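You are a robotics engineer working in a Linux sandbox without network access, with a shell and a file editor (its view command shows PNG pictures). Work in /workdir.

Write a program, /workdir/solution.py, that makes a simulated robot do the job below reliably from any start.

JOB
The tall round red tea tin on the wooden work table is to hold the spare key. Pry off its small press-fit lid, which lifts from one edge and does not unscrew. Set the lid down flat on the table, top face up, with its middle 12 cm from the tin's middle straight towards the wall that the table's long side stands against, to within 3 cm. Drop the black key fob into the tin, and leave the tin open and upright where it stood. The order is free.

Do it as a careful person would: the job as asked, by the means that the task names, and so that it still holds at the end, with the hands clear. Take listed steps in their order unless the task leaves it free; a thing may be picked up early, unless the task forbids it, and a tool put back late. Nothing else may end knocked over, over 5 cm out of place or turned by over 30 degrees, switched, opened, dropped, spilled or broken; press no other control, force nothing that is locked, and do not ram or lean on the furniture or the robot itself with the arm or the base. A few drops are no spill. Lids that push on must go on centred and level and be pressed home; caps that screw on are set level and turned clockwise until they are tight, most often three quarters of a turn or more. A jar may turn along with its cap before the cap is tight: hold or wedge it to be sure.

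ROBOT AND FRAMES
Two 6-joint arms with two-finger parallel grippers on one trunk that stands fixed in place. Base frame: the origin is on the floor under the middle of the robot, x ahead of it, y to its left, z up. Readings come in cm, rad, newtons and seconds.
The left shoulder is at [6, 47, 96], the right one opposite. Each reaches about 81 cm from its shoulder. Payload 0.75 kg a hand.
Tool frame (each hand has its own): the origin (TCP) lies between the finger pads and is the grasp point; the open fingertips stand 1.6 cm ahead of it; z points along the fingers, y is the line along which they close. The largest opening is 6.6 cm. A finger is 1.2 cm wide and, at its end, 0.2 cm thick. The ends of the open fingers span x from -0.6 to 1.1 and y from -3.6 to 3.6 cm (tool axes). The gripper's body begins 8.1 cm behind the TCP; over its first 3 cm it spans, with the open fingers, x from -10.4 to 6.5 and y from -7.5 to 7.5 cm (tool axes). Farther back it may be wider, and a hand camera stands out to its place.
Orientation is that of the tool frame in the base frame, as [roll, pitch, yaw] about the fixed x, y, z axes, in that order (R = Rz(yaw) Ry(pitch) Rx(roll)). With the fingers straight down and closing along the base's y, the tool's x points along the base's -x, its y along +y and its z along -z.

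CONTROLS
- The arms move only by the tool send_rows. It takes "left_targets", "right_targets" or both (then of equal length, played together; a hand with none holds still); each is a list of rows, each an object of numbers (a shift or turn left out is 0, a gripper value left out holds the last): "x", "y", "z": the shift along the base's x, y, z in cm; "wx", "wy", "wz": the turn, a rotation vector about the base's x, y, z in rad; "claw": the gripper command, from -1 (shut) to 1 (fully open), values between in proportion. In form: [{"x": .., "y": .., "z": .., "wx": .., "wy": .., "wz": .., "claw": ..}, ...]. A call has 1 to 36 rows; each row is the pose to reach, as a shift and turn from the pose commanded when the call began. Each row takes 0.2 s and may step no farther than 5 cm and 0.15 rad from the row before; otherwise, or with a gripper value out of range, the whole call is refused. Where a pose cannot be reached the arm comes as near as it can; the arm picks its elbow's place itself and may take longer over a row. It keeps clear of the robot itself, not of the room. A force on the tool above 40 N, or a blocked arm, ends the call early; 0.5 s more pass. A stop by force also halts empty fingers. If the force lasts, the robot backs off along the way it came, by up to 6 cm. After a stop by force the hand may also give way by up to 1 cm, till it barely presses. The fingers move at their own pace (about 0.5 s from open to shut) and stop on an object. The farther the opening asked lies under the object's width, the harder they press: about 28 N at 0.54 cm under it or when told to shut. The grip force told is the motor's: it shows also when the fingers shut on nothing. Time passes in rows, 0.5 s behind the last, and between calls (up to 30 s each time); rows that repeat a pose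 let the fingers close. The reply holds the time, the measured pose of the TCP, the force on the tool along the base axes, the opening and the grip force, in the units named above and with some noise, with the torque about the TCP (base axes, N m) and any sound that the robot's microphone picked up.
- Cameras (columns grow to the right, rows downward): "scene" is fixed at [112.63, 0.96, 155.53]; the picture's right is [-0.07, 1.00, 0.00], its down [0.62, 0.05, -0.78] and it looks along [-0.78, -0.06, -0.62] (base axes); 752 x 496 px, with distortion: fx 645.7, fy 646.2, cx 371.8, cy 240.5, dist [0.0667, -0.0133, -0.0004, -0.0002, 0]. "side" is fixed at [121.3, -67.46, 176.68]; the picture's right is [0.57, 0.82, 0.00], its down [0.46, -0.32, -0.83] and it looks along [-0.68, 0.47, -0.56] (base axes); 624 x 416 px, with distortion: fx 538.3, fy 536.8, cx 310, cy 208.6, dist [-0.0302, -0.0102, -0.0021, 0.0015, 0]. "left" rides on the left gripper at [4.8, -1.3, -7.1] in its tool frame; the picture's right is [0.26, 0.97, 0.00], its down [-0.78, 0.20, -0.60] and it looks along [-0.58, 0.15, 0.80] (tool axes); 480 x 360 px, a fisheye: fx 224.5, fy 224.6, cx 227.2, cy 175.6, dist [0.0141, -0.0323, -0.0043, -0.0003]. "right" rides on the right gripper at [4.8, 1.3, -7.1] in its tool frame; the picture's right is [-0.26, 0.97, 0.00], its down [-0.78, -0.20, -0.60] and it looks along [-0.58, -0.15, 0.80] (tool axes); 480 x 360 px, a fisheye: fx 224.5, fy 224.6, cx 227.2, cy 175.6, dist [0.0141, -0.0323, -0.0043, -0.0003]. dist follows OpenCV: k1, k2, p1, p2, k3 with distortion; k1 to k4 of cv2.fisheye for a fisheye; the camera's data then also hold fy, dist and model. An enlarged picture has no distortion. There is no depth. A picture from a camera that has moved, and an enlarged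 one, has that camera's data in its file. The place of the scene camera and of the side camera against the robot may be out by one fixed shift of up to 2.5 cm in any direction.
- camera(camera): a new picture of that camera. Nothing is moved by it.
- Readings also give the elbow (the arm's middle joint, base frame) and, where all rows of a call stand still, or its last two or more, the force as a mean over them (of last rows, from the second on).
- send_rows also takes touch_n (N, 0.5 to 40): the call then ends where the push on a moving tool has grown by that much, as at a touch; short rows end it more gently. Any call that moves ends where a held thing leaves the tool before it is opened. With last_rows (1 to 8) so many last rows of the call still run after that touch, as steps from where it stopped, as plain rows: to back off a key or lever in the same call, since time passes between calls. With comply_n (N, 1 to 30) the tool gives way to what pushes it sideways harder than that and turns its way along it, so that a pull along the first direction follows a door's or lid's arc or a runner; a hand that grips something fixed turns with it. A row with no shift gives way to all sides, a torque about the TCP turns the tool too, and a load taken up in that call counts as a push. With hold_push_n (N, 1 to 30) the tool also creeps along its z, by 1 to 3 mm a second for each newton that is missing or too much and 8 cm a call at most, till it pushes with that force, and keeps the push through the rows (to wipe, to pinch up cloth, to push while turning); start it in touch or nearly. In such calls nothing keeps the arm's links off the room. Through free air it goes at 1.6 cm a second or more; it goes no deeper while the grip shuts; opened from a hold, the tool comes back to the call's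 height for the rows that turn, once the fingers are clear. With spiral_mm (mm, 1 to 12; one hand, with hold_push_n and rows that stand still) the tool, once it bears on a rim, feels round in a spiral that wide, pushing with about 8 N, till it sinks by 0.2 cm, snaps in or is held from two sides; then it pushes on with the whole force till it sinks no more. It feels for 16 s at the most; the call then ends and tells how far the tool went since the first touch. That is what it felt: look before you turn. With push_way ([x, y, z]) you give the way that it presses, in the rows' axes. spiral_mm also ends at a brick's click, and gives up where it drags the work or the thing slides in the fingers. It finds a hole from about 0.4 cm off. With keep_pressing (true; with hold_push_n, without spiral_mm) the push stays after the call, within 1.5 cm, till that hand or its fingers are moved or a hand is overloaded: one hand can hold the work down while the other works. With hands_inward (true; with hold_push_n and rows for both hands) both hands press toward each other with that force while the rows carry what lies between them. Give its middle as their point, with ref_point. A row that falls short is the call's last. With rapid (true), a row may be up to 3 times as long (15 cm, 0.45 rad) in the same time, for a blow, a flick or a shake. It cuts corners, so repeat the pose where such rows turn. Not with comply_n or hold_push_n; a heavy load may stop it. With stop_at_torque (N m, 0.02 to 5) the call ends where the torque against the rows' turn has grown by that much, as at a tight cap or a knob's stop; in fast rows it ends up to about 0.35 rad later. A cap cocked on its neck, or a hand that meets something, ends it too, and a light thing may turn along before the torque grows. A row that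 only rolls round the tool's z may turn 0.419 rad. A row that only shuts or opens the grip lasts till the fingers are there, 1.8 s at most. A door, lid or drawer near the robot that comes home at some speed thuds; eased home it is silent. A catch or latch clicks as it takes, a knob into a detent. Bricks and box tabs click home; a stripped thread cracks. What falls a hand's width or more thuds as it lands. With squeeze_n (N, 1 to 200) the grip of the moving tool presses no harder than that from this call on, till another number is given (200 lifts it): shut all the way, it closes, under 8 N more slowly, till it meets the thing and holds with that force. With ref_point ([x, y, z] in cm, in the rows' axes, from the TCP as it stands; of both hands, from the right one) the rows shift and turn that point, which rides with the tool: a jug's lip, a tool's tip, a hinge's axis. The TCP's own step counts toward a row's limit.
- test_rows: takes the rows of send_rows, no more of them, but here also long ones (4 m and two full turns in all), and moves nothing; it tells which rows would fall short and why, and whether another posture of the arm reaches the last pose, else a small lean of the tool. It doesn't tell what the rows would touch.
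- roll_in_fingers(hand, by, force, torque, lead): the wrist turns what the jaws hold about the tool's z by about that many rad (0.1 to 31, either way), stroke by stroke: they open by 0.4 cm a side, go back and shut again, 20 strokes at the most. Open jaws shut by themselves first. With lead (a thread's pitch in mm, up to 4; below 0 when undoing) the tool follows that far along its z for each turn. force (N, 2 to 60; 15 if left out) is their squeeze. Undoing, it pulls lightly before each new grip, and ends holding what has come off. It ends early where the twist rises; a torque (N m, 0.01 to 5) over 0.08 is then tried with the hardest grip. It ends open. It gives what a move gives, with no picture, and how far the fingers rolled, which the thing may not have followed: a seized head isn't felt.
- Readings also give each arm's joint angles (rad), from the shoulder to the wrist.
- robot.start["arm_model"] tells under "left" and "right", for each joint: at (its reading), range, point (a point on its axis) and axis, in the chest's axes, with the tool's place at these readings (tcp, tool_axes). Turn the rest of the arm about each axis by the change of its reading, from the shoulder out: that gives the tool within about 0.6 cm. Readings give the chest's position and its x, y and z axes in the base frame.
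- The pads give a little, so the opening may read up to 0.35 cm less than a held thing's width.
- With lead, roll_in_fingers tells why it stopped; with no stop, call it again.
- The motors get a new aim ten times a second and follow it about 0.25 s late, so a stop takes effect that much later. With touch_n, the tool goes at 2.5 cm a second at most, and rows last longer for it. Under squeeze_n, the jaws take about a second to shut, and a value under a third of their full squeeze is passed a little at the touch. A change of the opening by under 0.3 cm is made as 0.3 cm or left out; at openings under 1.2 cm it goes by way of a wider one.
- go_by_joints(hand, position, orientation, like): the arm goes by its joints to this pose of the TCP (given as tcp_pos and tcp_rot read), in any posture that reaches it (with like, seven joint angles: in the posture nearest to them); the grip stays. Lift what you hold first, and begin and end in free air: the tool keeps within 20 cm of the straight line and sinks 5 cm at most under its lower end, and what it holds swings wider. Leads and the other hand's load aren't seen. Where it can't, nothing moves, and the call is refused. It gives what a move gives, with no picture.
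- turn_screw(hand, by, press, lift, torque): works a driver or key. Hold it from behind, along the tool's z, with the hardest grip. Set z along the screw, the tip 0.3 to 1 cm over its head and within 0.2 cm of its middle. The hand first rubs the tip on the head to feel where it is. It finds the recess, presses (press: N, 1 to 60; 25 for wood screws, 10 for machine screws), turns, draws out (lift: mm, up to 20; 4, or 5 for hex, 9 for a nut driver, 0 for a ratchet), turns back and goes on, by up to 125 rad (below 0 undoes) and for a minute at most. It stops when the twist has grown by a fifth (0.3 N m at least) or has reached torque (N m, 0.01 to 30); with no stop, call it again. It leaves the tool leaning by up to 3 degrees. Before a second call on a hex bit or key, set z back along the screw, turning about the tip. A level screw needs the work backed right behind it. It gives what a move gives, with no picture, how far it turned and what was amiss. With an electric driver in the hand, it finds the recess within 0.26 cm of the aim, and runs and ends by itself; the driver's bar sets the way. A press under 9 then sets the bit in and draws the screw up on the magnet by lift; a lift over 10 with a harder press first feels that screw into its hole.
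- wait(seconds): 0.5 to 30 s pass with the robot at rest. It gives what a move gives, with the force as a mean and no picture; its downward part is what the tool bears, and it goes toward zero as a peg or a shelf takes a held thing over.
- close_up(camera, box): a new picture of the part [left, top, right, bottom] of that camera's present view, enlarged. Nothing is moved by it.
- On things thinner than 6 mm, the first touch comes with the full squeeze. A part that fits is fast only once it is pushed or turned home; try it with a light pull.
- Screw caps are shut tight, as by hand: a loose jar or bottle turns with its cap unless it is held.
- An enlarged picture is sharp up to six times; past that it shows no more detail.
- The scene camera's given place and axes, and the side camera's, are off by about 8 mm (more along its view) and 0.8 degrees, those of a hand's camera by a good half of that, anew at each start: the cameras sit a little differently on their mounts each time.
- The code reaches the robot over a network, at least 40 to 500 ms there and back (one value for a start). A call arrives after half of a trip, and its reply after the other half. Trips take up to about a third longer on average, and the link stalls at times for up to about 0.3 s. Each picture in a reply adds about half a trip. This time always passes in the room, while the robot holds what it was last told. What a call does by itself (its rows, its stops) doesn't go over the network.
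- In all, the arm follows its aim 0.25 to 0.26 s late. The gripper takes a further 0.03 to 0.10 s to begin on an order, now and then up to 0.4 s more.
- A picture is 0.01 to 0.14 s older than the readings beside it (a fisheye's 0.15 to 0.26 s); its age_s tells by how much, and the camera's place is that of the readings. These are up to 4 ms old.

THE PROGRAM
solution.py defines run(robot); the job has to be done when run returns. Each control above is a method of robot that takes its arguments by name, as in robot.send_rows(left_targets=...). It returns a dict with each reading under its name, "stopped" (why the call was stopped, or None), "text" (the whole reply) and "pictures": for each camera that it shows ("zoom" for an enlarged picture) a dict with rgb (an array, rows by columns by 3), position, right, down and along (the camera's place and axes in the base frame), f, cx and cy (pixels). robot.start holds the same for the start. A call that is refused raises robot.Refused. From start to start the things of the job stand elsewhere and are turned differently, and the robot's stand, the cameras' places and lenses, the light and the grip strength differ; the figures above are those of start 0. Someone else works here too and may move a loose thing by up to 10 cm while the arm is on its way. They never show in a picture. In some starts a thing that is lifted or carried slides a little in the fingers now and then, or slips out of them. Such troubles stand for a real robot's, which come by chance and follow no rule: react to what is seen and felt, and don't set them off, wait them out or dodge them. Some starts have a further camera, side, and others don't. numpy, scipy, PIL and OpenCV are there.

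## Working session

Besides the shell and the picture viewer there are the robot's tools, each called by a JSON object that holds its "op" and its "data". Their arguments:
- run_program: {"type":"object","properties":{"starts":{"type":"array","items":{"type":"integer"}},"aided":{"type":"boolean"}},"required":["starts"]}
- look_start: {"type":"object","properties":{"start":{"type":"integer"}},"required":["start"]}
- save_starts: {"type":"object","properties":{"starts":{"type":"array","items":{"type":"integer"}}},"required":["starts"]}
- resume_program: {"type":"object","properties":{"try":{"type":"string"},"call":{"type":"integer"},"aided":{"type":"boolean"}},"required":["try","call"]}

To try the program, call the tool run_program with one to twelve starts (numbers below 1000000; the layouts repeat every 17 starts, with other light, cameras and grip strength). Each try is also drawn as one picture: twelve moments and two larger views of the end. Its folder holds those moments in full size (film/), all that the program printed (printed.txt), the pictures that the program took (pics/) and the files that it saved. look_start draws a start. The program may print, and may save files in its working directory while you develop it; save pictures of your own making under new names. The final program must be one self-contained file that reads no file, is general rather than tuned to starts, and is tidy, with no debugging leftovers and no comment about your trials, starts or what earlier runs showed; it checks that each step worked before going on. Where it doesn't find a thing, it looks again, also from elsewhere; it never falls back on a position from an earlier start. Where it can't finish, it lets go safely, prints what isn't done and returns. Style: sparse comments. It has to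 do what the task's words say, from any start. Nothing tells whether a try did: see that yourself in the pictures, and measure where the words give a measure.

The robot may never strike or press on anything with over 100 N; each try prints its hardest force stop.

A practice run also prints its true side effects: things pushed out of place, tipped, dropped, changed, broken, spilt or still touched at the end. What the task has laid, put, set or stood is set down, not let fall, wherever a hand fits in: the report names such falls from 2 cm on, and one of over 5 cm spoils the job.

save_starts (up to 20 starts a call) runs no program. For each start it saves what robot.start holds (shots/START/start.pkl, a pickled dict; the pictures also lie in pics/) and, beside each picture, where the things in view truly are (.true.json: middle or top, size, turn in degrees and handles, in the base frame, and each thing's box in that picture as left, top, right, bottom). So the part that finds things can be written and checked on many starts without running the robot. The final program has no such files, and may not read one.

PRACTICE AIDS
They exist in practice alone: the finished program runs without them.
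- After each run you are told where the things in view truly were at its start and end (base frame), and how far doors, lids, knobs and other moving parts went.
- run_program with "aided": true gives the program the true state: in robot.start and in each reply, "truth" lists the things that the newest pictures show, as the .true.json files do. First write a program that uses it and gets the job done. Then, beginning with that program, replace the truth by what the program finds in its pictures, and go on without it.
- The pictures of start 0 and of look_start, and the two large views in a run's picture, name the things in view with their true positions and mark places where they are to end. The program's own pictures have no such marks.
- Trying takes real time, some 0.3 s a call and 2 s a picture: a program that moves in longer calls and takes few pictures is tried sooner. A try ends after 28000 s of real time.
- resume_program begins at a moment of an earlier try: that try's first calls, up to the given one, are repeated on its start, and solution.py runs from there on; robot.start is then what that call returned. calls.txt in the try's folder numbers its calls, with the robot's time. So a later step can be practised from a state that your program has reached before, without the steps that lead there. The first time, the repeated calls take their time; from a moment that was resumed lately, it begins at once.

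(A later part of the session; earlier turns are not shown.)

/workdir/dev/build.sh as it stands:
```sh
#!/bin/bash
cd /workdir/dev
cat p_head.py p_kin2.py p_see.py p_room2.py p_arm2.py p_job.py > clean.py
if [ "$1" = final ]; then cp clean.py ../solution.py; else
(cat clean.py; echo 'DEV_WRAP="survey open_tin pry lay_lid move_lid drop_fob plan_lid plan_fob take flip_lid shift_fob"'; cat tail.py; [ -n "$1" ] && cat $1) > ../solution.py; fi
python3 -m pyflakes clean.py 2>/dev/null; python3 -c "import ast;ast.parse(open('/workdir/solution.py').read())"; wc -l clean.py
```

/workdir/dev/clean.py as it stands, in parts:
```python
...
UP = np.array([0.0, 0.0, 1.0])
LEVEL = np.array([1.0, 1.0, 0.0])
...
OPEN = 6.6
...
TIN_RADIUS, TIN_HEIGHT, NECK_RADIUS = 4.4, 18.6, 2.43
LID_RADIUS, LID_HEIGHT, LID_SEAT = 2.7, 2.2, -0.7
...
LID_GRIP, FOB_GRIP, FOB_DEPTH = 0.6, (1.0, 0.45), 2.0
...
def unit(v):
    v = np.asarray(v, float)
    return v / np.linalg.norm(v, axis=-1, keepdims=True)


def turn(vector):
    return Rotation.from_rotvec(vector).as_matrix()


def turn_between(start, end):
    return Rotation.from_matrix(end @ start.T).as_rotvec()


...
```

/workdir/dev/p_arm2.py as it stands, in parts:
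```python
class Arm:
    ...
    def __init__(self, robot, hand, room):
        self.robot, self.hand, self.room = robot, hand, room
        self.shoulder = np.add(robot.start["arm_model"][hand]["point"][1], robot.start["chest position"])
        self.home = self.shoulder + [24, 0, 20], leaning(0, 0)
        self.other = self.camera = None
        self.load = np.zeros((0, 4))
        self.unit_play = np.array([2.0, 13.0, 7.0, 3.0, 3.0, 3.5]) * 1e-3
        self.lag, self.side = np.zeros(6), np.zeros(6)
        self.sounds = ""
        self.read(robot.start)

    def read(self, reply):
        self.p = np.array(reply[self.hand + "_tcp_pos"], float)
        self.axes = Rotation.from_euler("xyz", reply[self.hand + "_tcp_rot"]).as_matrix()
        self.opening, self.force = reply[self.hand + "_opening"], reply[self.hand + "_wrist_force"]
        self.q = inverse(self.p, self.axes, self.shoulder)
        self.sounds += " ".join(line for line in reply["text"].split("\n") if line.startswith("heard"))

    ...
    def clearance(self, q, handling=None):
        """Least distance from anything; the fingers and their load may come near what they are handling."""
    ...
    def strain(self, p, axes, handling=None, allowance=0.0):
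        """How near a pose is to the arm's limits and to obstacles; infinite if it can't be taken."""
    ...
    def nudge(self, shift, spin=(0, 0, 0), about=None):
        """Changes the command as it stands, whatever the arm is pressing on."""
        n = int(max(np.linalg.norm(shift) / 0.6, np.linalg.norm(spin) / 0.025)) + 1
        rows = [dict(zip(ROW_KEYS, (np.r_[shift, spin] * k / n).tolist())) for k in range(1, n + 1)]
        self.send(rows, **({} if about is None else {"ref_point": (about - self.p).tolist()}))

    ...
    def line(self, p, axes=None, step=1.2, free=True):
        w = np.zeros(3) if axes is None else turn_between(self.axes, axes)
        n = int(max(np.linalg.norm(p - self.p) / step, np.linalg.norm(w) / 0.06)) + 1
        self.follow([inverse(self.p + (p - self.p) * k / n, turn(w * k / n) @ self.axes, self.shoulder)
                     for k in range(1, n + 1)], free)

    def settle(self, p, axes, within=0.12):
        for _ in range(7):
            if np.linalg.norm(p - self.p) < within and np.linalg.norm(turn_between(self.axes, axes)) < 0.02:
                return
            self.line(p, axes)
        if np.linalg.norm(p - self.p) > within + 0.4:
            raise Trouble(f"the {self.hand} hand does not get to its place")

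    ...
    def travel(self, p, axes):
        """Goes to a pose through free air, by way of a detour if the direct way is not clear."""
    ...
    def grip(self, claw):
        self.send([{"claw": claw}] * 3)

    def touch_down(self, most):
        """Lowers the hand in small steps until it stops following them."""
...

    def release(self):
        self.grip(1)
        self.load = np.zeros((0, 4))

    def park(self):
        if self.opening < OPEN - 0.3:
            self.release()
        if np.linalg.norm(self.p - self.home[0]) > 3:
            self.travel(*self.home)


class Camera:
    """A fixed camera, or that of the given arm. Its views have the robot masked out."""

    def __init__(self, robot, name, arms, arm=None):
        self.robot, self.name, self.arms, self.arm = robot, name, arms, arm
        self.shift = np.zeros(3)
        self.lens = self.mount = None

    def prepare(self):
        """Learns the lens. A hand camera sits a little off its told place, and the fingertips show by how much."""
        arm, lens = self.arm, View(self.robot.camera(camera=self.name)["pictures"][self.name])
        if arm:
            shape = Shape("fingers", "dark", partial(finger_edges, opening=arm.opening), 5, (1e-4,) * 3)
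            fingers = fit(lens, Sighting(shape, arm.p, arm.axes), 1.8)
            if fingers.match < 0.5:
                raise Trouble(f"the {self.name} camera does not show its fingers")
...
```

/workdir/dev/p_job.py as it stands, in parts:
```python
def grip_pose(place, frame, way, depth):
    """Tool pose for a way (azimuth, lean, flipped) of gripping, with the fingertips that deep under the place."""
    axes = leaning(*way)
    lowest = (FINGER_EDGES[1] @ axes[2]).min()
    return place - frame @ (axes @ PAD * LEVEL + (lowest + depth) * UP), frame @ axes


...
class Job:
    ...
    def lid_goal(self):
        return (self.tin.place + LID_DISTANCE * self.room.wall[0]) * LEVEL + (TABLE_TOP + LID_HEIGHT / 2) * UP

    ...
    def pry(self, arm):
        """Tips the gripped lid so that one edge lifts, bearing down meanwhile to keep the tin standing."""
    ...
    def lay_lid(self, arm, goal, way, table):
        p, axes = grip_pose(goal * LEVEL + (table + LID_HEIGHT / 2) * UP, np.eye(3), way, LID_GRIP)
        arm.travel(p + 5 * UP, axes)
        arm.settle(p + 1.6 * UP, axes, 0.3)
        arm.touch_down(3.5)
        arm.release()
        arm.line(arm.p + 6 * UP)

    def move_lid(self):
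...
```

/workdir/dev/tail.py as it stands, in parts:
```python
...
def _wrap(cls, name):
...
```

```bash
cd /workdir/dev; cat p_job.py; cat x_pry.py; cat tail.py; cat lg.sh
```

```text
def grip_pose(place, frame, way, depth):
    """Tool pose for a way (azimuth, lean, flipped) of gripping, with the fingertips that deep under the place."""
    axes = leaning(*way)
    lowest = (FINGER_EDGES[1] @ axes[2]).min()
    return place - frame @ (axes @ PAD * LEVEL + (lowest + depth) * UP), frame @ axes


def tilt_of(axes):
    return turn(np.cross(UP, axes[:, 2]))


class Job:
    AZIMUTHS = np.arange(-12, 12) * np.pi / 12

    def __init__(self, robot):
        self.room = Room()
        self.arms = left, right = [Arm(robot, hand, self.room) for hand in ("left", "right")]
        left.other, right.other = right, left
        for arm in self.arms:
            arm.camera = Camera(robot, arm.hand, self.arms, arm)
        self.fixed = [Camera(robot, name, self.arms) for name in ("scene", "side") if name in robot.start["pictures"]]
        self.tin = self.lid = self.fob = self.tin_by_hand = None
        self.opened = self.dropped = False
        self.lid_moves = 0

    # Looking around

    def outlooks(self, thorough):
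        """Cameras with their views: the fixed ones, then, if thorough, those of the hands from above the table."""
        for camera in self.fixed:
            if camera not in self.views:
                self.views[camera] = camera.view()
            yield camera, self.views[camera]
        for (x, inwards), arm in product([(45, 25), (40, 45), (62, 25), (35, 5)] * thorough, self.arms):
            target = np.array([x, arm.shoulder[1] - np.sign(arm.shoulder[1]) * inwards, TABLE_TOP])
            way = unit((target - arm.shoulder) * LEVEL)
            pose = target - 14 * way + 30 * UP, leaning(np.arctan2(way[1], way[0]), 0)
            arm.other.park()
            if np.isfinite(arm.strain(*pose)):
                arm.travel(*pose)
                yield arm.camera, arm.camera.view()

    def find(self, shapes, guesses, thorough=True):
        """The first guess in any view that a close-up bears out as one of the shapes."""
        for camera, view in self.outlooks(thorough):
            loose = 0.06 if camera.arm else 0.015
            reach = [4, 4, 3 if camera.arm else 0.5]
            if self.tin:
                tin = fit(view, self.tin, reach, (loose, loose, 0.001))
                if tin.match > 0.7 and tin.shown > 0.4 and not camera.arm:
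                    camera.shift += self.tin.place - tin.place
                    view.origin += self.tin.place - tin.place
                view.hide(self.tin.place + TIN_HULL)
            near = [(place, axes) for place, axes in guesses(view)
                    if min(np.linalg.norm(place - arm.shoulder) for arm in self.arms) < 82]
            for place, axes in near[:3]:
                close = camera.view(place, shapes[0].radius + 4)
                if self.tin:
                    close.hide(self.tin.place + TIN_HULL)
                for shape in shapes:
                    seen = fit(close, Sighting(shape, place, axes), reach, (loose, loose, shape.turns[2]))
                    if seen.match > 0.78 and seen.shown > 0.5 and seen.doubt < 0.6:
                        return seen

    def survey(self):
        self.views, self.tin = {}, None
        self.tin = self.find([OPEN_TIN if self.opened else CLOSED_TIN], tin_guesses)
        if self.tin is None:
            raise Trouble("the tin is not to be seen standing on the table")
        if self.tin_by_hand is not None and np.linalg.norm(self.tin_by_hand - self.tin.place) < 4.5:
            self.tin = self.tin._replace(place=self.tin_by_hand * LEVEL + self.tin.place[2] * UP)
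        self.tin_by_hand = None
        self.room.posts = {"tin": (self.tin.place, TIN_RADIUS, 19)}
        if self.room.wall is None:
            views = [view for _, view in self.outlooks(False)] + [arm.camera.view() for arm in self.arms]
            self.room.wall = find_wall(views, self.tin.place)
        self.lid = self.opened and self.find([LOOSE_LID], lid_guesses)
        self.fob = self.find([FOB_FACE_UP, FOB_FACE_DOWN], fob_guesses, thorough=not self.dropped)
        if self.lid:
            self.room.posts["lid"] = self.lid.place, LID_RADIUS, LID_HEIGHT
        if self.fob:
            self.room.posts["fob"] = self.fob.place + np.outer([-2, 0, 2], self.fob.axes[:, 0]), 1.8, 1.5
        self.park()

    def note_tin(self, seen):
        self.tin, self.tin_by_hand = seen, seen.place
        self.room.posts["tin"] = seen.place, TIN_RADIUS, 19

    def park(self):
        for arm in sorted(self.arms, key=lambda arm: -np.linalg.norm(arm.p - arm.home[0])):
            arm.park()

    def lid_goal(self):
        return (self.tin.place + LID_DISTANCE * self.room.wall[0]) * LEVEL + (TABLE_TOP + LID_HEIGHT / 2) * UP

    # Gripping

    def take(self, arm, seen, pose_for, width):
        """Closes in on a thing under the eye of the hand camera and grips it. Returns its last sighting."""
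        shape = seen.shape
        p, axes = pose_for(seen)
        arm.travel(p - 9 * axes[:, 2], axes)
        seen = track(arm.camera.view(seen.place, shape.radius + 4), seen, 4.5)
        for standoff, within in ((3.5, 0.5), (0, 0.2)):
            for _ in range(4):
                p, axes = pose_for(seen)
                if np.isinf(arm.strain(p, axes, shape.name, allowance=0.7)):
                    raise Trouble(f"the {shape.name} cannot be taken this way")
                way = (p - standoff * axes[:, 2] - arm.p) @ tilt_of(seen.axes)
                if np.linalg.norm(way) < within:
                    break
                arm.settle(arm.p + way, axes, within * 0.7)
                seen = track(arm.camera.view(seen.place, shape.radius), seen, 1.5)
        arm.grip(-1)
        if abs(arm.opening - width) > 0.5:
            raise Trouble(f"the fingers have missed the {shape.name}")
        return seen

    # The lid

    def lid_landing(self, arm, goal, lean, flipped):
        """Cost and tool pose of the best way to lay the held lid at the goal."""
        poses = [grip_pose(goal, np.eye(3), (azimuth, lean, flipped), LID_GRIP) for azimuth in self.AZIMUTHS]
        costs = [arm.strain(p, axes, "lid") for p, axes in poses]
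        costs = [cost + arm.strain(p + 10 * UP, axes, "lid") if np.isfinite(cost) else cost
                 for cost, (p, axes) in zip(costs, poses)]
        return costs, poses

    def plan_lid(self, place, handling, goal):
        best, least = None, np.inf
        for arm, lean, flipped in product(self.arms, (0, 0.2, 0.35, 0.5, 0.65, 0.8), (False, True)):
            if lean ** 2 + 0.2 * flipped >= least:
                continue
            costs, landings = self.lid_landing(arm, goal, lean, flipped)
            if np.isinf(min(costs)):
                continue
            for azimuth in self.AZIMUTHS:
                p, axes = grip_pose(place, np.eye(3), (azimuth, lean, flipped), LID_GRIP)
                cost = lean ** 2 + 0.2 * flipped + arm.strain(p, axes, handling)
                if cost < least:
                    cost += arm.strain(p + 4 * UP, axes, handling) + arm.strain(p - 9 * axes[:, 2], axes) / 2
                    start = inverse(p, axes, arm.shoulder)
                    totals = [cost + c + 0.03 * np.abs(inverse(*landing, arm.shoulder) - start).sum()
                              for c, landing in zip(costs, landings)]
                    if min(totals) < least:
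                        best, least = (arm, (azimuth, lean, flipped), self.AZIMUTHS[np.argmin(totals)]), min(totals)
        if best is None:
            raise Trouble("neither arm can take the lid to its place")
        return best

    def open_tin(self):
        arm, way, last_azimuth = self.plan_lid(self.tin.place + LID_SEAT * UP, "tin", self.lid_goal())
        self.note_tin(self.take(arm, self.tin, lambda seen: grip_pose(
            seen.place + LID_SEAT * seen.axes[:, 2], seen.axes, way, LID_GRIP), 5.3))
        p, axes, height = arm.p, arm.axes, self.tin.place[2]
        lid = (self.tin.place + LID_SEAT * self.tin.axes[:, 2] - p) @ axes
        popped = self.pry(arm)
        arm.line(arm.p + UP, step=0.4, free=False)
        arm.settle(p + 3 * UP, axes, 0.4)
        view = arm.camera.view(self.tin.place - 2 * UP, 7)
        view.hide(arm.p + arm.axes @ lid + LID, margin=10)
        tin = fit(view, self.tin._replace(shape=OPEN_TIN), 2)
        if tin.match > 0.6 and tin.doubt < 0.5 and abs(tin.place[2] - height) < 1.2:
            self.note_tin(tin)
        elif not popped:
            arm.settle(p + UP, axes, 0.3)
            arm.touch_down(2.5)
            raise Trouble("the lid does not come off")
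        self.opened = True
        arm.load = np.array([[*lid, 3.0]])
        self.lay_lid(arm, self.lid_goal(), (last_azimuth, *way[1:]), height - TIN_HEIGHT)

    def pry(self, arm):
        """Tips the gripped lid so that one edge lifts, bearing down meanwhile to keep the tin standing."""
        hinge = unit(np.cross(arm.axes[:, 1], UP))
        side = min((1, -1), key=lambda side: arm.strain(arm.p, turn(0.2 * side * hinge) @ arm.axes, "tin"))
        arm.sounds, depth = "", 0
        for way, press in ((side, 20), (-side, 26), (side, 30)):
            while arm.force[2] < press and depth < 6:
                arm.nudge(-0.7 * UP)
                depth += 0.7
            angle = 0
            while angle < 0.23 and "pop" not in arm.sounds:
                arm.nudge(np.zeros(3), 0.04 * way * hinge, self.tin.place)
                angle += 0.04
            if "pop" in arm.sounds:
                break
            arm.nudge(np.zeros(3), -angle * way * hinge, self.tin.place)
        arm.nudge(depth * UP)
        return "pop" in arm.sounds

    def lay_lid(self, arm, goal, way, table):
        p, axes = grip_pose(goal * LEVEL + (table + LID_HEIGHT / 2) * UP, np.eye(3), way, LID_GRIP)
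        arm.travel(p + 5 * UP, axes)
        arm.settle(p + 1.6 * UP, axes, 0.3)
        arm.touch_down(3.5)
        arm.release()
        arm.line(arm.p + 6 * UP)

    def move_lid(self):
        arm, way, last_azimuth = self.plan_lid(self.lid.place, "lid", self.lid_goal())
        self.lid_moves += 1
        lid = self.take(arm, self.lid, lambda seen: grip_pose(seen.place, seen.axes, way, LID_GRIP), 5.3)
        del self.room.posts["lid"]
        arm.load = np.array([[*(lid.place - arm.p) @ arm.axes, 3.0]])
        arm.line(arm.p + 4 * UP)
        self.lay_lid(arm, self.lid_goal(), (last_azimuth, *way[1:]), lid.place[2] - LID_HEIGHT / 2)

    # The fob

    def fob_grip(self, seen, way):
        """The fob is taken behind its middle; the end towards which the fingers lean goes in first."""
        return grip_pose(seen.place - FOB_GRIP[0] * np.cos(way[0]) * seen.axes[:, 0], seen.axes, way, FOB_GRIP[1])

    def plan_insertion(self, arm, tip, lead):
        """Cost and tool axes for lowering the fob into the mouth; its tip and the way it points are in tool axes."""
        best = np.inf, None
        upright = rot_y(np.pi - np.arctan2(lead[0], lead[2]))
        for azimuth, slant in product(self.AZIMUTHS, (0, -0.15, 0.15)):
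            axes = rot_z(azimuth) @ rot_y(slant) @ upright
            p = self.tin.place - axes @ tip
            cost = 25 * slant ** 2 + arm.strain(p - FOB_DEPTH * UP, axes, "tin")
            if cost < best[0]:
                cost += arm.strain(p + 5 * UP, axes, "tin") + 0.02 * np.abs(inverse(p, axes, arm.shoulder)[3:]).sum()
                best = min(best, (cost, axes), key=lambda option: option[0])
        return best

    def plan_fob(self):
        best, least = None, np.inf
        for arm, azimuth, lean, flipped in product(self.arms, (0, np.pi), (0.1, 0.2, 0.3, 0.4, 0.5), (True, False)):
            p, axes = self.fob_grip(self.fob, (azimuth, lean, flipped))
            cost = arm.strain(p, axes, "fob") + 3 * (lean - 0.3) ** 2
            if cost < least:
                lead = np.cos(azimuth) * self.fob.axes[:, 0]
                cost += arm.strain(p - 9 * axes[:, 2], axes) / 2
                cost += self.plan_insertion(arm, (self.fob.place + FOB_HALF[0] * lead - p) @ axes, lead @ axes)[0]
            if cost < least:
                best, least = (arm, (azimuth, lean, flipped)), cost
        return best

    def drop_fob(self):
        plan = self.plan_fob()
        if plan is None:
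            raise Trouble("neither arm can take the fob to the tin")
        arm, way = plan
        fob = self.take(arm, self.fob, partial(self.fob_grip, way=way), 3.3)
        del self.room.posts["fob"]
        held = (fob.place - arm.p) @ arm.axes * [1, 0, 1], arm.axes.T @ fob.axes @ rot_z(way[0])
        shape = fob.shape._replace(edges=partial(fob.shape.edges, held=True), turns=(0.06, 0.25, 0.05))

        def look_at_fob(view):
            seen = track(view, Sighting(shape, arm.p + arm.axes @ held[0], arm.axes @ held[1]), 1.5)
            view.hide(seen.place + FOB @ seen.axes.T)
            return (seen.place - arm.p) @ arm.axes, arm.axes.T @ seen.axes

        arm.line(arm.p + 4 * UP)
        held = look_at_fob(arm.camera.view(arm.p + arm.axes @ held[0], 6))
        arm.load = np.array([[*held[0] + x * held[1][:, 0], 1.8] for x in (-4.5, -2, 0, 2, 4.5)])
        _, axes = self.plan_insertion(arm, held[0] + FOB_HALF[0] * held[1][:, 0], held[1][:, 0])
        if axes is None:
            raise Trouble("the fob cannot be brought over the tin")
        arm.travel(self.tin.place + 4.5 * UP - axes @ (held[0] + FOB_HALF[0] * held[1][:, 0]), axes)
        tin, reach = self.tin, 3.5
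        for height in (3.4, 0.6, -FOB_DEPTH):
            for _ in range(5):
                view = arm.camera.view(0.6 * tin.place + 0.4 * (arm.p + arm.axes @ held[0]), 7)
                held = look_at_fob(view)
                tin, reach = track(view, tin, reach, doubt=reach / 3.5), 1.5
                lead = arm.axes @ held[1][:, 0] @ tin.axes
                tip = (arm.p + arm.axes @ (held[0] + FOB_HALF[0] * held[1][:, 0]) - tin.place) @ tin.axes
                miss = (tip - lead * (tip[2] + FOB_DEPTH / 2) / lead[2]) * LEVEL
                if np.linalg.norm(miss) < 0.25:
                    break
                arm.settle(arm.p - miss, arm.axes)
            else:
                raise Trouble("the fob does not line up with the tin's mouth")
            arm.settle(arm.p - miss + lead * (height - tip[2]) / lead[2], arm.axes, 0.15)
        arm.release()
        self.dropped = True
        arm.line(arm.p + 4 * UP)

    # The whole job

    def undone(self):
        if not self.opened:
            return [("the tin is not open", self.open_tin), ("the fob is not in the tin", None)]
        steps = []
        if self.fob or not self.dropped:
            steps.append(("the fob is not in the tin", self.fob and self.drop_fob))
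        if not self.lid or np.linalg.norm((self.lid.place - self.lid_goal()) * LEVEL) > 1.9 + 0.4 * self.lid_moves:
            steps.append(("the lid is not at its place", self.lid and self.move_lid))
        return steps

    def work(self):
        for _ in range(12):
            try:
                self.park()
                self.survey()
                step = next((step for _, step in self.undone() if step), None)
                if step is None:
                    break
                step()
            except Trouble as trouble:
                print("Trying again:", trouble)
        self.park()
        print("Not done: " + "; ".join(text for text, _ in self.undone()) if self.undone() else "Done.")


def run(robot):
    Job(robot).work()
def run(robot):
    job = Job(_Spy(robot)); arm = job.arms[0]
    last = {}
    rd = arm.read
    def read(r): rd(r); last.update(r)
    arm.read = read
    PRESS, GAIN, SIDE = PAR
    mouth = (arm.p + arm.axes @ PAD) * LEVEL + (arm.p[2] - .4) * UP
    local = (mouth - arm.p) @ arm.axes
    hinge = SIDE * unit(np.cross(arm.axes[:, 1], UP)); across = np.cross(hinge, UP); R0 = arm.axes
    def show(t):
        T, Ld = _state["truth"]["T"], _state["truth"]["L"]
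        print(t, "rot %.2f drift %.2f %.2f dz %.2f" % (turn_between(R0, arm.axes) @ hinge, (arm.p + arm.axes @ local - mouth) @ across, (arm.p + arm.axes @ local - mouth) @ hinge, (arm.p + arm.axes @ local - mouth)[2]), "Fz %.0f Fa %.0f M %.2f" % (arm.force[2], np.dot(arm.force, across), np.dot(last["left_wrist_torque"], hinge)), "o", arm.opening, "T", T["centre"], T["tilt"], "L", Ld["centre"], Ld["tilt"], arm.sounds)
    depth = 0
    while arm.force[2] < PRESS and depth < 7:
        arm.nudge(-.5 * UP); depth += .5
    show("press %.1f" % depth)
    total = np.zeros(3)
    for k in range(10):
        at = arm.p + arm.axes @ local
        shift = -GAIN * ((at - mouth) @ across) * across - 0.25 * GAIN * across * FF
        total += shift
        arm.nudge(shift - .5 * UP * (arm.force[2] < PRESS - 3), .03 * hinge, at); depth += .5 * (arm.force[2] < PRESS - 3); show(k)
        if "pop" in arm.sounds: break
    arm.nudge(depth * UP - total); show("unpress")
    arm.line(arm.p + UP, step=0.4, free=False); show("up1")
    arm.line(arm.p + 2 * UP, R0, step=0.4, free=False); show("up3")


# ---- dev logging ----
import time as _time, sys as _sys
np.set_printoptions(precision=2, suppress=True, linewidth=220)
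_log = open("log.txt", "w")
_state = {"t": 0, "n": 0, "truth": {}}
def L(*a):
    print("%4d %6.1f" % (_state["n"], _state["t"]), *a, file=_log, flush=True)
def _tr():
    return " ".join("%s%s y%d t%d" % (k, v["centre"], v["yaw"], v["tilt"]) for k, v in _state["truth"].items())
class _Spy:
    def __init__(s, r):
        s._r = r; s.start = r.start; s.Refused = r.Refused
    def __getattr__(s, k):
        f = getattr(s._r, k)
        def g(**kw):
            r = f(**kw); _state["n"] += 1; _state["t"] = r.get("time", _state["t"])
            for t in r.get("truth") or []:
                n = {"round red tea caddy": "T", "round red tea caddy lid": "L", "key fob": "F"}.get(t["name"])
                if n: _state["truth"][n] = t
            if k == "send_rows":
                h = "left" if "left_targets" in kw else "right"; rows = kw[h + "_targets"]
                L("  rows", h[0], len(rows), np.array([rows[-1].get(c, 0) for c in "xyz"]), rows[-1].get("claw", ""), "->", np.array(r[h + "_tcp_pos"]), np.array(r[h + "_tcp_rot"]),
                  "F", np.round(r[h + "_wrist_force"]), "o", r[h + "_opening"], r["stopped"] or "", *[l for l in r["text"].split("\n") if l.startswith("heard")], _tr() if {_sys._getframe(i).f_code.co_name for i in (3, 4)} & {"pry", "touch_down", "open_tin"} else "")
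            else:
                L("  pic", k, kw, _tr())
            return r
        return g
_fit0 = fit
def fit(view, guess, reach, turns=None):
    s = _fit0(view, guess, reach, turns)
    name, edges, place = s.shape.name, s.shape.edges, guess.place
    L("  fit", name, s.place, "moved", s.place - place, "up", s.axes[:, 2], "s %.2f m %.2f d %.2f" % (s.shown, s.match, s.doubt))
    im = (255 * (view.rgb[:, :, ::-1] / 255.) ** .6).astype(np.uint8).copy(); im[view.free == 0] = im[view.free == 0] * .8 + [30, 0, 0]
    for p, n in edges(view, s.place, s.axes):
        for u in view.project(s.place + p @ s.axes.T)[::2]:
            if np.abs(u).max() < 5000: cv2.circle(im, tuple(np.round(u).astype(int).tolist()), 1, (0, 255, 0), -1)
    cv2.imwrite("fit%03d_%s_%02d.jpg" % (_state["n"], name[:3], int(s.match * 99)), im, [cv2.IMWRITE_JPEG_QUALITY, 80])
    return s
def _wrap(cls, name):
    f = getattr(cls, name)
    def g(self, *a, **k):
        L(name); t = _time.process_time()
        try:
            r = f(self, *a, **k)
        except Trouble as e:
            L(name, "TROUBLE", e); raise
        if name.startswith("plan"): L(name, "->", r and (r[0].hand, np.array(r[1], float), r[2:]), "%.1fs" % (_time.process_time() - t))
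        if name == "survey": L("survey -> tin", self.tin.place, "lid", self.lid and self.lid.place, "goal", self.lid_goal(), "fob", self.fob and self.fob.place, "wall", self.room.wall[0][:2], round(self.room.wall[1]))
        return r
    setattr(cls, name, g)
for _n in DEV_WRAP.split():
    if hasattr(Job, _n): _wrap(Job, _n)
def run(robot):
    Job(_Spy(robot)).work()
#!/bin/bash
# lg.sh RUN [what]
f=/workdir/runs/$1*/log.txt
case "$2" in
 pry) awk '/ pry$/{p=1} /lay_lid/{p=0} p' $f | grep -v "  pic" | sed 's/ F\[[-0-9., ]*\] y[-0-9]* t[0-9]*//' | cut -c1-190;;
 fit) grep -v -e "  rows" -e "  pic" $f | cut -c1-170;;
 *) grep -e " -> " -e TROUBLE -e heard -e stop $f | grep -v -e "rows.* o [0-9.]* *$" -e "rows.* o [0-9.]*  *T\[" | cut -c1-200;;
esac
```

```bash
cd /workdir; ls runs; ls runs/011_start12 | head -60; cat runs/011_start12/printed.txt | head; dev/lg.sh 011 | head -50; cat runs/013_start12/printed.txt; cat dev/par.py
```

```text
002_start16
003_start2
004_start2
005_start2
006_start2
007_start2
007_start5
008_start5
009_start2
010_start2
011_start12
012_start12
013_start12
calls.txt
film
film.png
fit004_tin_96.jpg
fit007_fin_99.jpg
fit009_fin_99.jpg
fit010_tin_99.jpg
fit011_fob_99.jpg
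fit014_tin_97.jpg
fit016_tin_94.jpg
fit018_tin_87.jpg
fit043_tin_90.jpg
fit060_tin_86.jpg
fit060_tin_94.jpg
fit061_lid_96.jpg
fit061_tin_34.jpg
fit062_fob_99.jpg
fit065_fob_99.jpg
fit067_fob_99.jpg
fit069_fob_98.jpg
fit072_fob_98.jpg
fit076_fob_97.jpg
fit076_tin_99.jpg
fit079_fob_64.jpg
fit079_tin_98.jpg
fit082_fob_95.jpg
fit082_tin_93.jpg
fit090_fob_83.jpg
fit090_tin_93.jpg
fit099_tin_86.jpg
fit099_tin_94.jpg
fit100_lid_97.jpg
fit100_tin_33.jpg
fit101_fob_16.jpg
fit101_fob_35.jpg
fit102_fob_24.jpg
fit102_fob_59.jpg
fit103_tin_92.jpg
fit104_fob_25.jpg
fit104_fob_45.jpg
fit105_fob_22.jpg
fit105_fob_53.jpg
log.txt
pics
printed.txt
solution.py
Done.
  11    3.5 survey -> tin [62.24 17.97 95.85] lid False goal [62.28 29.97 79.1 ] fob [46.18 -2.39 78.19] wall [0. 1.] 68
  11    3.5 plan_lid -> ('left', array([-0.52,  0.65,  0.  ]), (np.float64(-1.0471975511965976),)) 0.2s
  39   48.0   rows l 2 [0. 0. 0.]  -> [63.08 17.47 96.01] [-2.99  0.72  2.68] F [-5.  5. 21.] o 5.21  heard: pop T[62.4, 17.1, 87.5] y176 t3 L[62.9, 17.5, 96.3] y176 t6 F[46.6, -3.1, 78.7] y-12 t0
  62   79.6 survey -> tin [61.27 16.26 96.05] lid [60.98 28.37 78.98] goal [61.31 28.26 79.1 ] fob [45.48 -2.95 78.24] wall [0. 1.] 68
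  62   79.6 plan_fob -> ('left', array([0. , 0.5, 1. ]), ()) 0.2s
  94  135.7   rows l 3 [0 0 0] 1 -> [60.63 16.24 99.82] [ 3.13  1.09 -2.89] F [-0. -1. -7.] o 6.59  heard: thud 
 105  144.6 survey -> tin [61.22 16.01 96.16] lid [60.94 28.21 79.01] goal [61.26 28.01 79.1 ] fob None wall [0. 1.] 68
press 4.5 rot 0.01 drift -0.09 0.93 dz -0.04 Fz 26 Fa -1 M -0.10 o 5.18 T [62.0, 16.7, 87.4] 2 L [62.3, 16.4, 96.0] 2 
0 rot 0.02 drift 0.03 0.94 dz -0.04 Fz 23 Fa -2 M -0.28 o 5.18 T [62.0, 16.6, 87.4] 2 L [62.3, 16.3, 96.0] 2 
1 rot 0.05 drift 0.12 0.95 dz -0.06 Fz 24 Fa -1 M -0.43 o 5.18 T [62.0, 16.5, 87.5] 2 L [62.2, 16.2, 96.0] 3 
2 rot 0.08 drift 0.04 0.89 dz -0.29 Fz 21 Fa 0 M -0.48 o 5.24 T [62.0, 16.6, 87.4] 2 L [62.1, 16.3, 96.0] 2 
3 rot 0.10 drift 0.23 0.89 dz -0.27 Fz 23 Fa 0 M -0.77 o 5.24 T [62.0, 16.5, 87.4] 2 L [62.0, 16.1, 96.0] 2 
4 rot 0.12 drift 0.47 1.01 dz -0.24 Fz 21 Fa 1 M -1.10 o 5.24 T [61.9, 16.3, 87.5] 3 L [62.0, 15.8, 96.1] 3 
5 rot 0.13 drift 0.59 1.05 dz -0.20 Fz 21 Fa 2 M -1.51 o 5.24 T [61.9, 16.3, 87.5] 4 L [61.9, 15.7, 96.1] 4 
6 rot 0.15 drift 0.26 1.07 dz -0.14 Fz 25 Fa 5 M -1.62 o 5.29 T [62.0, 16.4, 87.5] 3 L [62.1, 16.0, 96.1] 3 
7 rot 0.20 drift -0.25 1.14 dz 0.01 Fz 24 Fa 3 M -1.24 o 5.24 T [62.2, 16.7, 87.4] 2 L [62.4, 16.3, 96.3] 8 heard: pop
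unpress rot 0.24 drift -0.00 0.07 dz 0.29 Fz -0 Fa -0 M -0.11 o 5.21 T [61.8, 16.8, 87.4] 2 L [61.4, 16.7, 96.5] 10 heard: pop
up1 rot 0.24 drift 0.06 0.03 dz 1.09 Fz -7 Fa -2 M 0.05 o 5.21 T [61.8, 16.9, 87.4] 2 L [61.4, 16.7, 97.3] 11 heard: pop
up3 rot 0.00 drift 0.43 0.12 dz 2.24 Fz -8 Fa 1 M 0.07 o 5.21 T [62.1, 16.9, 87.3] 0 L [61.4, 16.5, 98.6] 4 heard: pop
PAR=(24,1.0,1);FF=0
```

View /workdir/start0/pics/000_scene.png

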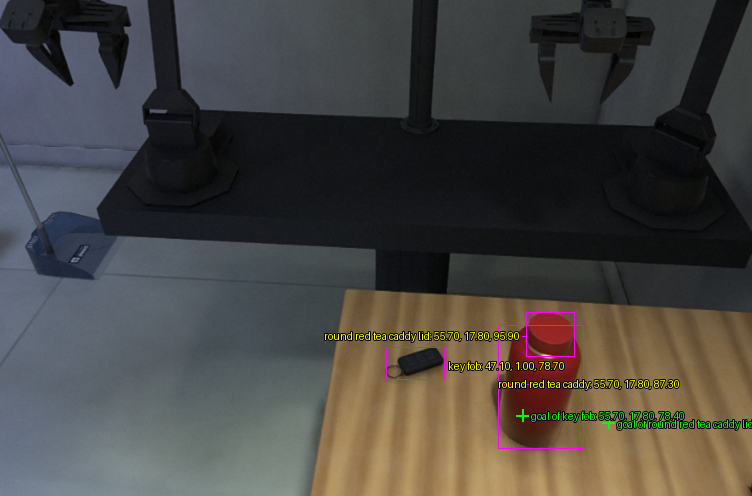

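```bash
cd /workdir; head -48 runs/011_start12/log.txt | cut -c1-230; cat runs/012_start12/printed.txt
```

```text
   1    3.5   rows l 14 [ 0.52 26.98  0.75]  -> [ 30.21  47.1  116.26] [-3.13  0.    3.14] F [11. -1.  7.] o 6.59  
   1    3.5 survey
   2    3.5   pic camera {'camera': 'scene'} T[61.5, 17.0, 87.3] y-180 t0 L[61.5, 17.0, 95.9] y-180 t0 F[46.6, -3.1, 78.7] y-12 t0
   3    3.5   pic camera {'camera': 'scene'} T[61.5, 17.0, 87.3] y-180 t0 L[61.5, 17.0, 95.9] y-180 t0 F[46.6, -3.1, 78.7] y-12 t0
   4    3.5   pic close_up {'camera': 'scene', 'box': [402, 166, 533, 297]} T[61.5, 17.0, 87.3] y-180 t0 L[61.5, 17.0, 95.9] y-180 t0 F[46.6, -3.1, 78.7] y-12 t0
   4    3.5   fit tin [62.24 17.97 95.85] moved [ 0.36  0.71 -0.75] up [0.01 0.   1.  ] s 1.00 m 0.97 d 0.16
   5    3.5   pic camera {'camera': 'side'} T[61.5, 17.0, 87.3] y-180 t0 L[61.5, 17.0, 95.9] y-180 t0 F[46.6, -3.1, 78.7] y-12 t0
   6    3.5   pic camera {'camera': 'side'} T[61.5, 17.0, 87.3] y-180 t0 L[61.5, 17.0, 95.9] y-180 t0 F[46.6, -3.1, 78.7] y-12 t0
   7    3.5   pic camera {'camera': 'left'} T[61.5, 17.0, 87.3] y-180 t0 L[61.5, 17.0, 95.9] y-180 t0 F[46.6, -3.1, 78.7] y-12 t0
   7    3.5   fit fingers [ 29.93  46.7  116.44] moved [-0.28 -0.4   0.18] up [ 0.   -0.01 -1.  ] s 1.00 m 1.00 d 0.04
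   8    3.5   pic camera {'camera': 'left'} T[61.5, 17.0, 87.3] y-180 t0 L[61.5, 17.0, 95.9] y-180 t0 F[46.6, -3.1, 78.7] y-12 t0
   9    3.5   pic camera {'camera': 'right'} T[61.5, 17.0, 87.3] y-180 t0 L[61.5, 17.0, 95.9] y-180 t0 F[46.6, -3.1, 78.7] y-12 t0
   9    3.5   fit fingers [ 29.94 -46.8  115.66] moved [-0.07  0.21 -0.17] up [-0.01 -0.   -1.  ] s 1.00 m 1.00 d 0.05
  10    3.5   pic camera {'camera': 'right'} T[61.5, 17.0, 87.3] y-180 t0 L[61.5, 17.0, 95.9] y-180 t0 F[46.6, -3.1, 78.7] y-12 t0
  10    3.5   fit tin [62.32 18.3  95.64] moved [ 0.08  0.33 -0.21] up [0.   0.01 1.  ] s 1.00 m 1.00 d 0.33
  11    3.5   pic close_up {'camera': 'scene', 'box': [356, 361, 466, 471]} T[61.5, 17.0, 87.3] y-180 t0 L[61.5, 17.0, 95.9] y-180 t0 F[46.6, -3.1, 78.7] y-12 t0
  11    3.5   fit fob [46.18 -2.39 78.19] moved [ 0.43  0.61 -0.56] up [0.02 0.03 1.  ] s 1.00 m 1.00 d 0.26
  11    3.5 survey -> tin [62.24 17.97 95.85] lid False goal [62.28 29.97 79.1 ] fob [46.18 -2.39 78.19] wall [0. 1.] 68
  11    3.5 open_tin
  11    3.5 plan_lid
  11    3.5 plan_lid -> ('left', array([-0.52,  0.65,  0.  ]), (np.float64(-1.0471975511965976),)) 0.2s
  11    3.5 take
  12   14.7   rows l 18 [ 27.52 -26.63 -13.15]  -> [ 56.77  20.98 102.31] [-3.12  0.62  2.63] F [-16.   9.  -4.] o 6.59  
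  13   16.0   rows l 2 [0.71 0.16 1.13]  -> [ 57.44  20.81 103.38] [-3.13  0.65  2.62] F [-16.   8.  -6.] o 6.59  
  14   16.0   pic close_up {'camera': 'left', 'box': [77, 0, 369, 238]} T[61.5, 17.0, 87.3] y-180 t0 L[61.5, 17.0, 95.9] y-180 t0 F[46.6, -3.1, 78.7] y-12 t0
  14   16.0   fit tin [61.49 17.3  95.49] moved [-0.76 -0.67 -0.36] up [ 0.03 -0.04  1.  ] s 1.00 m 0.99 d 0.05
  15   18.4   rows l 5 [ 2.12 -2.84 -4.45]  -> [59.78 18.24 99.13] [3.11 0.61 2.61] F [-19.  11.  -5.] o 6.59  
  16   18.4   pic close_up {'camera': 'left', 'box': [88, 0, 355, 245]} T[61.5, 17.0, 87.3] y-180 t0 L[61.5, 17.0, 95.9] y-180 t0 F[46.6, -3.1, 78.7] y-12 t0
  16   18.4   fit tin [61.69 17.31 95.78] moved [0.2  0.   0.29] up [ 0.03 -0.05  1.  ] s 1.00 m 0.96 d 0.02
  17   20.3   rows l 3 [ 1.86 -1.11 -2.75]  -> [61.59 17.15 96.31] [3.11 0.6  2.6 ] F [-21.  12.  -4.] o 6.59  
  18   20.3   pic close_up {'camera': 'left', 'box': [74, 1, 374, 301]} T[61.5, 17.0, 87.3] y-180 t0 L[61.5, 17.0, 95.9] y-180 t0 F[46.6, -3.1, 78.7] y-12 t0
  18   20.3   fit tin [61.78 17.21 95.91] moved [ 0.09 -0.1   0.13] up [ 0.03 -0.05  1.  ] s 0.96 m 0.89 d 0.02
  19   22.5   rows l 3 [0 0 0] -1 -> [61.71 17.07 96.33] [3.11 0.61 2.59] F [-15.   8.  -1.] o 5.18  
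  19   22.5 pry
  20   23.7   rows l 2 [-0.  -0.  -0.7]  -> [61.77 17.02 96.35] [3.11 0.61 2.6 ] F [1. 0. 6.] o 5.18  T[61.6, 16.8, 87.3] y180 t0 L[61.6, 16.8, 95.9] y180 t0 F[46.6, -3.1, 78.7] y-12 t0
  21   24.8   rows l 2 [-0.  -0.  -0.7]  -> [62.02 16.88 96.34] [3.11 0.63 2.6 ] F [12. -5. 14.] o 5.18  T[61.7, 16.8, 87.4] y180 t1 L[61.8, 16.7, 96.0] y180 t1 F[46.6, -3.1, 78.7] y-12 t0
  22   26.0   rows l 2 [-0.  -0.  -0.7]  -> [62.16 16.83 96.34] [3.11 0.65 2.59] F [15. -6. 17.] o 5.18  T[61.8, 16.7, 87.4] y179 t1 L[62.0, 16.6, 96.0] y179 t1 F[46.6, -3.1, 78.7] y-12 t0
  23   27.2   rows l 2 [-0.  -0.  -0.7]  -> [62.2  16.81 96.32] [3.11 0.66 2.59] F [13. -6. 20.] o 5.18  T[61.8, 16.7, 87.4] y179 t1 L[62.0, 16.6, 96.0] y179 t1 F[46.6, -3.1, 78.7] y-12 t0
  24   28.4   rows l 2 [0. 0. 0.]  -> [62.15 16.62 96.33] [3.07 0.66 2.58] F [10. -4. 18.] o 5.18  T[61.8, 16.6, 87.4] y179 t2 L[61.9, 16.4, 96.0] y179 t2 F[46.6, -3.1, 78.7] y-12 t0
  25   29.5   rows l 2 [0. 0. 0.]  -> [62.05 16.45 96.32] [3.04 0.66 2.56] F [10. -6. 16.] o 5.18  T[61.8, 16.5, 87.4] y179 t2 L[61.8, 16.2, 96.0] y179 t2 F[46.6, -3.1, 78.7] y-12 t0
  26   30.8   rows l 2 [0. 0. 0.]  -> [62.06 16.43 96.24] [2.98 0.66 2.53] F [-5.  3. 10.] o 5.24  T[61.8, 16.5, 87.4] y178 t2 L[61.8, 16.2, 96.0] y179 t2 F[46.6, -3.1, 78.7] y-12 t0
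  27   32.0   rows l 2 [0. 0. 0.]  -> [61.99 16.22 96.25] [2.93 0.66 2.5 ] F [ 3. -2. 14.] o 5.27  T[61.7, 16.4, 87.5] y178 t3 L[61.7, 16.0, 96.1] y178 t3 F[46.6, -3.1, 78.7] y-12 t0
  28   33.3   rows l 2 [0. 0. 0.]  -> [61.87 15.97 96.28] [2.9  0.66 2.48] F [ 6. -5. 15.] o 5.29  T[61.7, 16.3, 87.5] y178 t4 L[61.5, 15.7, 96.1] y178 t4 F[46.6, -3.1, 78.7] y-12 t0
  29   34.5   rows l 2 [0. 0. 0.]  -> [61.68 15.57 96.39] [2.86 0.66 2.46] F [ 6. -7. 17.] o 5.29  T[61.5, 16.1, 87.6] y179 t5 L[61.3, 15.3, 96.2] y179 t6 F[46.6, -3.1, 78.7] y-12 t0
  30   37.3   rows l 10 [0. 0. 0.]  -> [62.19 17.07 95.79] [3.09 0.65 2.57] F [-10.   7.   7.] o 5.18  T[61.9, 16.9, 87.3] y177 t0 L[61.9, 16.9, 95.9] y177 t0 F[46.6, -3.1, 78.7] y-12 t0
  31   38.5   rows l 2 [-0.  -0.  -0.7]  -> [62.29 16.99 95.79] [3.09 0.66 2.58] F [ 9. -4. 17.] o 5.18  T[61.9, 16.8, 87.3] y177 t0 L[62.0, 16.8, 95.9] y177 t0 F[46.6, -3.1, 78.7] y-12 t0
  32   39.6   rows l 2 [-0.  -0.  -0.7]  -> [62.4  16.88 95.8 ] [3.1  0.67 2.58] F [ 7. -3. 20.] o 5.18  T[62.0, 16.8, 87.4] y177 t1 L[62.1, 16.7, 95.9] y177 t1 F[46.6, -3.1, 78.7] y-12 t0
  33   40.8   rows l 2 [-0.  -0.  -0.7]  -> [62.55 16.79 95.79] [3.1  0.69 2.59] F [12. -6. 24.] o 5.18  T[62.1, 16.7, 87.4] y178 t1 L[62.3, 16.6, 96.0] y178 t1 F[46.6, -3.1, 78.7] y-12 t0
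press 1.5 rot 0.00 drift 0.00 0.36 dz 0.03 Fz 13 Fa -2 M -0.16 o 5.18 T [61.7, 16.8, 87.4] 1 L [61.8, 16.7, 96.0] 1 
0 rot 0.03 drift 0.16 0.43 dz -0.00 Fz 14 Fa -1 M -0.48 o 5.18 T [61.7, 16.7, 87.4] 1 L [61.8, 16.5, 96.0] 1 
1 rot 0.06 drift 0.31 0.45 dz -0.02 Fz 14 Fa 1 M -0.71 o 5.18 T [61.7, 16.6, 87.4] 2 L [61.7, 16.3, 96.0] 2 
2 rot 0.09 drift 0.27 0.41 dz -0.07 Fz 9 Fa 1 M -0.78 o 5.21 T [61.7, 16.6, 87.4] 2 L [61.6, 16.4, 96.0] 2 
3 rot 0.13 drift 0.22 0.39 dz -0.05 Fz 8 Fa 1 M -0.92 o 5.27 T [61.8, 16.8, 87.5] 2 L [61.6, 16.4, 96.1] 3 
4 rot 0.18 drift -0.17 0.46 dz 0.05 Fz 8 Fa 2 M -0.80 o 5.29 T [62.1, 17.3, 87.6] 4 L [61.8, 16.7, 96.2] 4 
5 rot 0.20 drift 0.23 0.50 dz 0.09 Fz 14 Fa 3 M -1.01 o 5.29 T [62.0, 17.1, 87.7] 6 L [61.7, 16.3, 96.2] 6 
6 rot 0.26 drift -0.23 0.48 dz 0.23 Fz 9 Fa 1 M -0.70 o 5.29 T [62.4, 17.8, 87.8] 9 L [61.9, 16.7, 96.3] 9 
7 rot 0.30 drift -0.02 0.51 dz 0.34 Fz 9 Fa 1 M -0.72 o 5.29 T [62.5, 17.9, 87.9] 11 L [61.8, 16.5, 96.3] 11 
8 rot 0.34 drift -0.03 0.50 dz 0.38 Fz 12 Fa 3 M -0.65 o 5.29 T [62.7, 18.2, 88.0] 13 L [61.7, 16.5, 96.4] 13 
unpress rot 0.35 drift 0.27 0.07 dz 0.37 Fz -0 Fa -2 M -0.23 o 5.27 T [62.4, 18.2, 88.0] 14 L [61.2, 16.5, 96.3] 14 
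up1 rot 0.36 drift 0.29 0.01 dz 0.90 Fz -8 Fa -2 M -0.07 o 5.21 T [62.6, 18.6, 88.6] 17 L [61.2, 16.5, 96.8] 17 
up3 rot 0.01 drift 0.43 0.06 dz 1.55 Fz -11 Fa 1 M 0.07 o 5.21 T [61.1, 16.2, 89.0] 2 L [61.3, 16.5, 97.6] 2 
```

```bash
cd /workdir/dev; cp p_job.py p_job_v1.py; cp p_arm2.py p_arm2_v1.py
python3 - <<'EOF'
import re
s=open('p_job.py').read()
a=s.index("    def pry(self, arm):"); b=s.index("    def move_lid(self):")
s=s[:a]+'''    def pry(self, arm):
        """Tips the gripped lid so that one edge lifts. Meanwhile the hand bears down and works against any drift,
        which keeps the tin standing in its place. Returns whether the lid was heard to pop."""
        mouth, axes = self.tin.place, arm.axes
        pivot = (mouth - arm.p) @ axes
        hinge = unit(np.cross(axes[:, 1], UP))
        side = min((1, -1), key=lambda side: arm.strain(arm.p, turn(0.25 * side * hinge) @ axes, "tin"))
        arm.sounds, shifted = "", np.zeros(3)
        for way, press in ((side, 22), (-side, 25), (side, 28), (0, 0)):
            for _ in range(32):
                angle = turn_between(axes, arm.axes) @ hinge
                if "pop" in arm.sounds or (way * angle > 0.27 if way else side * angle < 0.03):
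                    break
                at = arm.p + arm.axes @ pivot
                deeper = arm.force[2] < press and shifted[2] > -7
                shift = np.clip(mouth - at, -0.6, 0.6) * LEVEL - 0.5 * deeper * UP
                turning = arm.force[2] > press - 3 or not deeper or abs(angle) > 0.05
                arm.nudge(shift, 0.03 * turning * (way or -side) * hinge, at)
                shifted += shift
        arm.nudge(-shifted)
        return "pop" in arm.sounds

    def lid_rest(self, way, table):
        return grip_pose(self.lid_goal() * LEVEL + (table + LID_HEIGHT / 2) * UP, np.eye(3), way, LID_GRIP)

'''+s[b:]
s=s.replace('''        arm.load = np.array([[*lid, 3.0]])
        self.lay_lid(arm, self.lid_goal(), (last_azimuth, *way[1:]), height - TIN_HEIGHT)
''','''        arm.load, arm.rest = np.array([[*lid, 3.0]]), self.lid_rest((last_azimuth, *way[1:]), height - TIN_HEIGHT)
        arm.set_down()
''')
s=s.replace('''        arm.line(arm.p + 4 * UP)
        self.lay_lid(arm, self.lid_goal(), (last_azimuth, *way[1:]), lid.place[2] - LID_HEIGHT / 2)
''','''        arm.rest = self.lid_rest((last_azimuth, *way[1:]), lid.place[2] - LID_HEIGHT / 2)
        arm.line(arm.p + 4 * UP)
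        arm.set_down()
''')
s=s.replace('''        del self.room.posts["fob"]
''','''        del self.room.posts["fob"]
        arm.rest = arm.p, arm.axes
''')
open('p_job.py','w').write(s)
s=open('p_arm2.py').read()
s=s.replace('''        self.load = np.zeros((0, 4))
        self.unit_play''','''        self.load, self.rest = np.zeros((0, 4)), None
        self.unit_play''')
a=s.index("    def release(self):"); b=s.index("class Camera:")
s=s[:a]+'''    def release(self):
        self.grip(1)
        self.load, self.rest = np.zeros((0, 4)), None

    def set_down(self):
        """Sets what the hand holds down at its rest."""
        p, axes = self.rest
        self.travel(p + 5 * UP, axes)
        self.settle(p + 1.6 * UP, axes, 0.3)
        self.touch_down(3.5)
        self.release()
        self.line(self.p + 6 * UP)

    def park(self):
        holding = self.rest is not None and self.opening > 1
        if not holding and self.opening < OPEN - 0.3:
            self.release()
        if self.clearance(self.q) < 3:
            self.line(self.p + 5 * UP)
        if holding:
            self.set_down()
        if np.linalg.norm(self.p - self.home[0]) > 3:
            self.travel(*self.home)


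'''+s[b:]
open('p_arm2.py','w').write(s)
s=open('tail.py').read()
s=s.replace('''    if hasattr(Job, _n): _wrap(Job, _n)
''','''    if hasattr(Job, _n): _wrap(Job, _n)
_wrap(Arm, "set_down")
''')
open('tail.py','w').write(s)
EOF
sed -i 's/lay_lid/set_down/' lg.sh; ./build.sh
```

```text
960 clean.py
```

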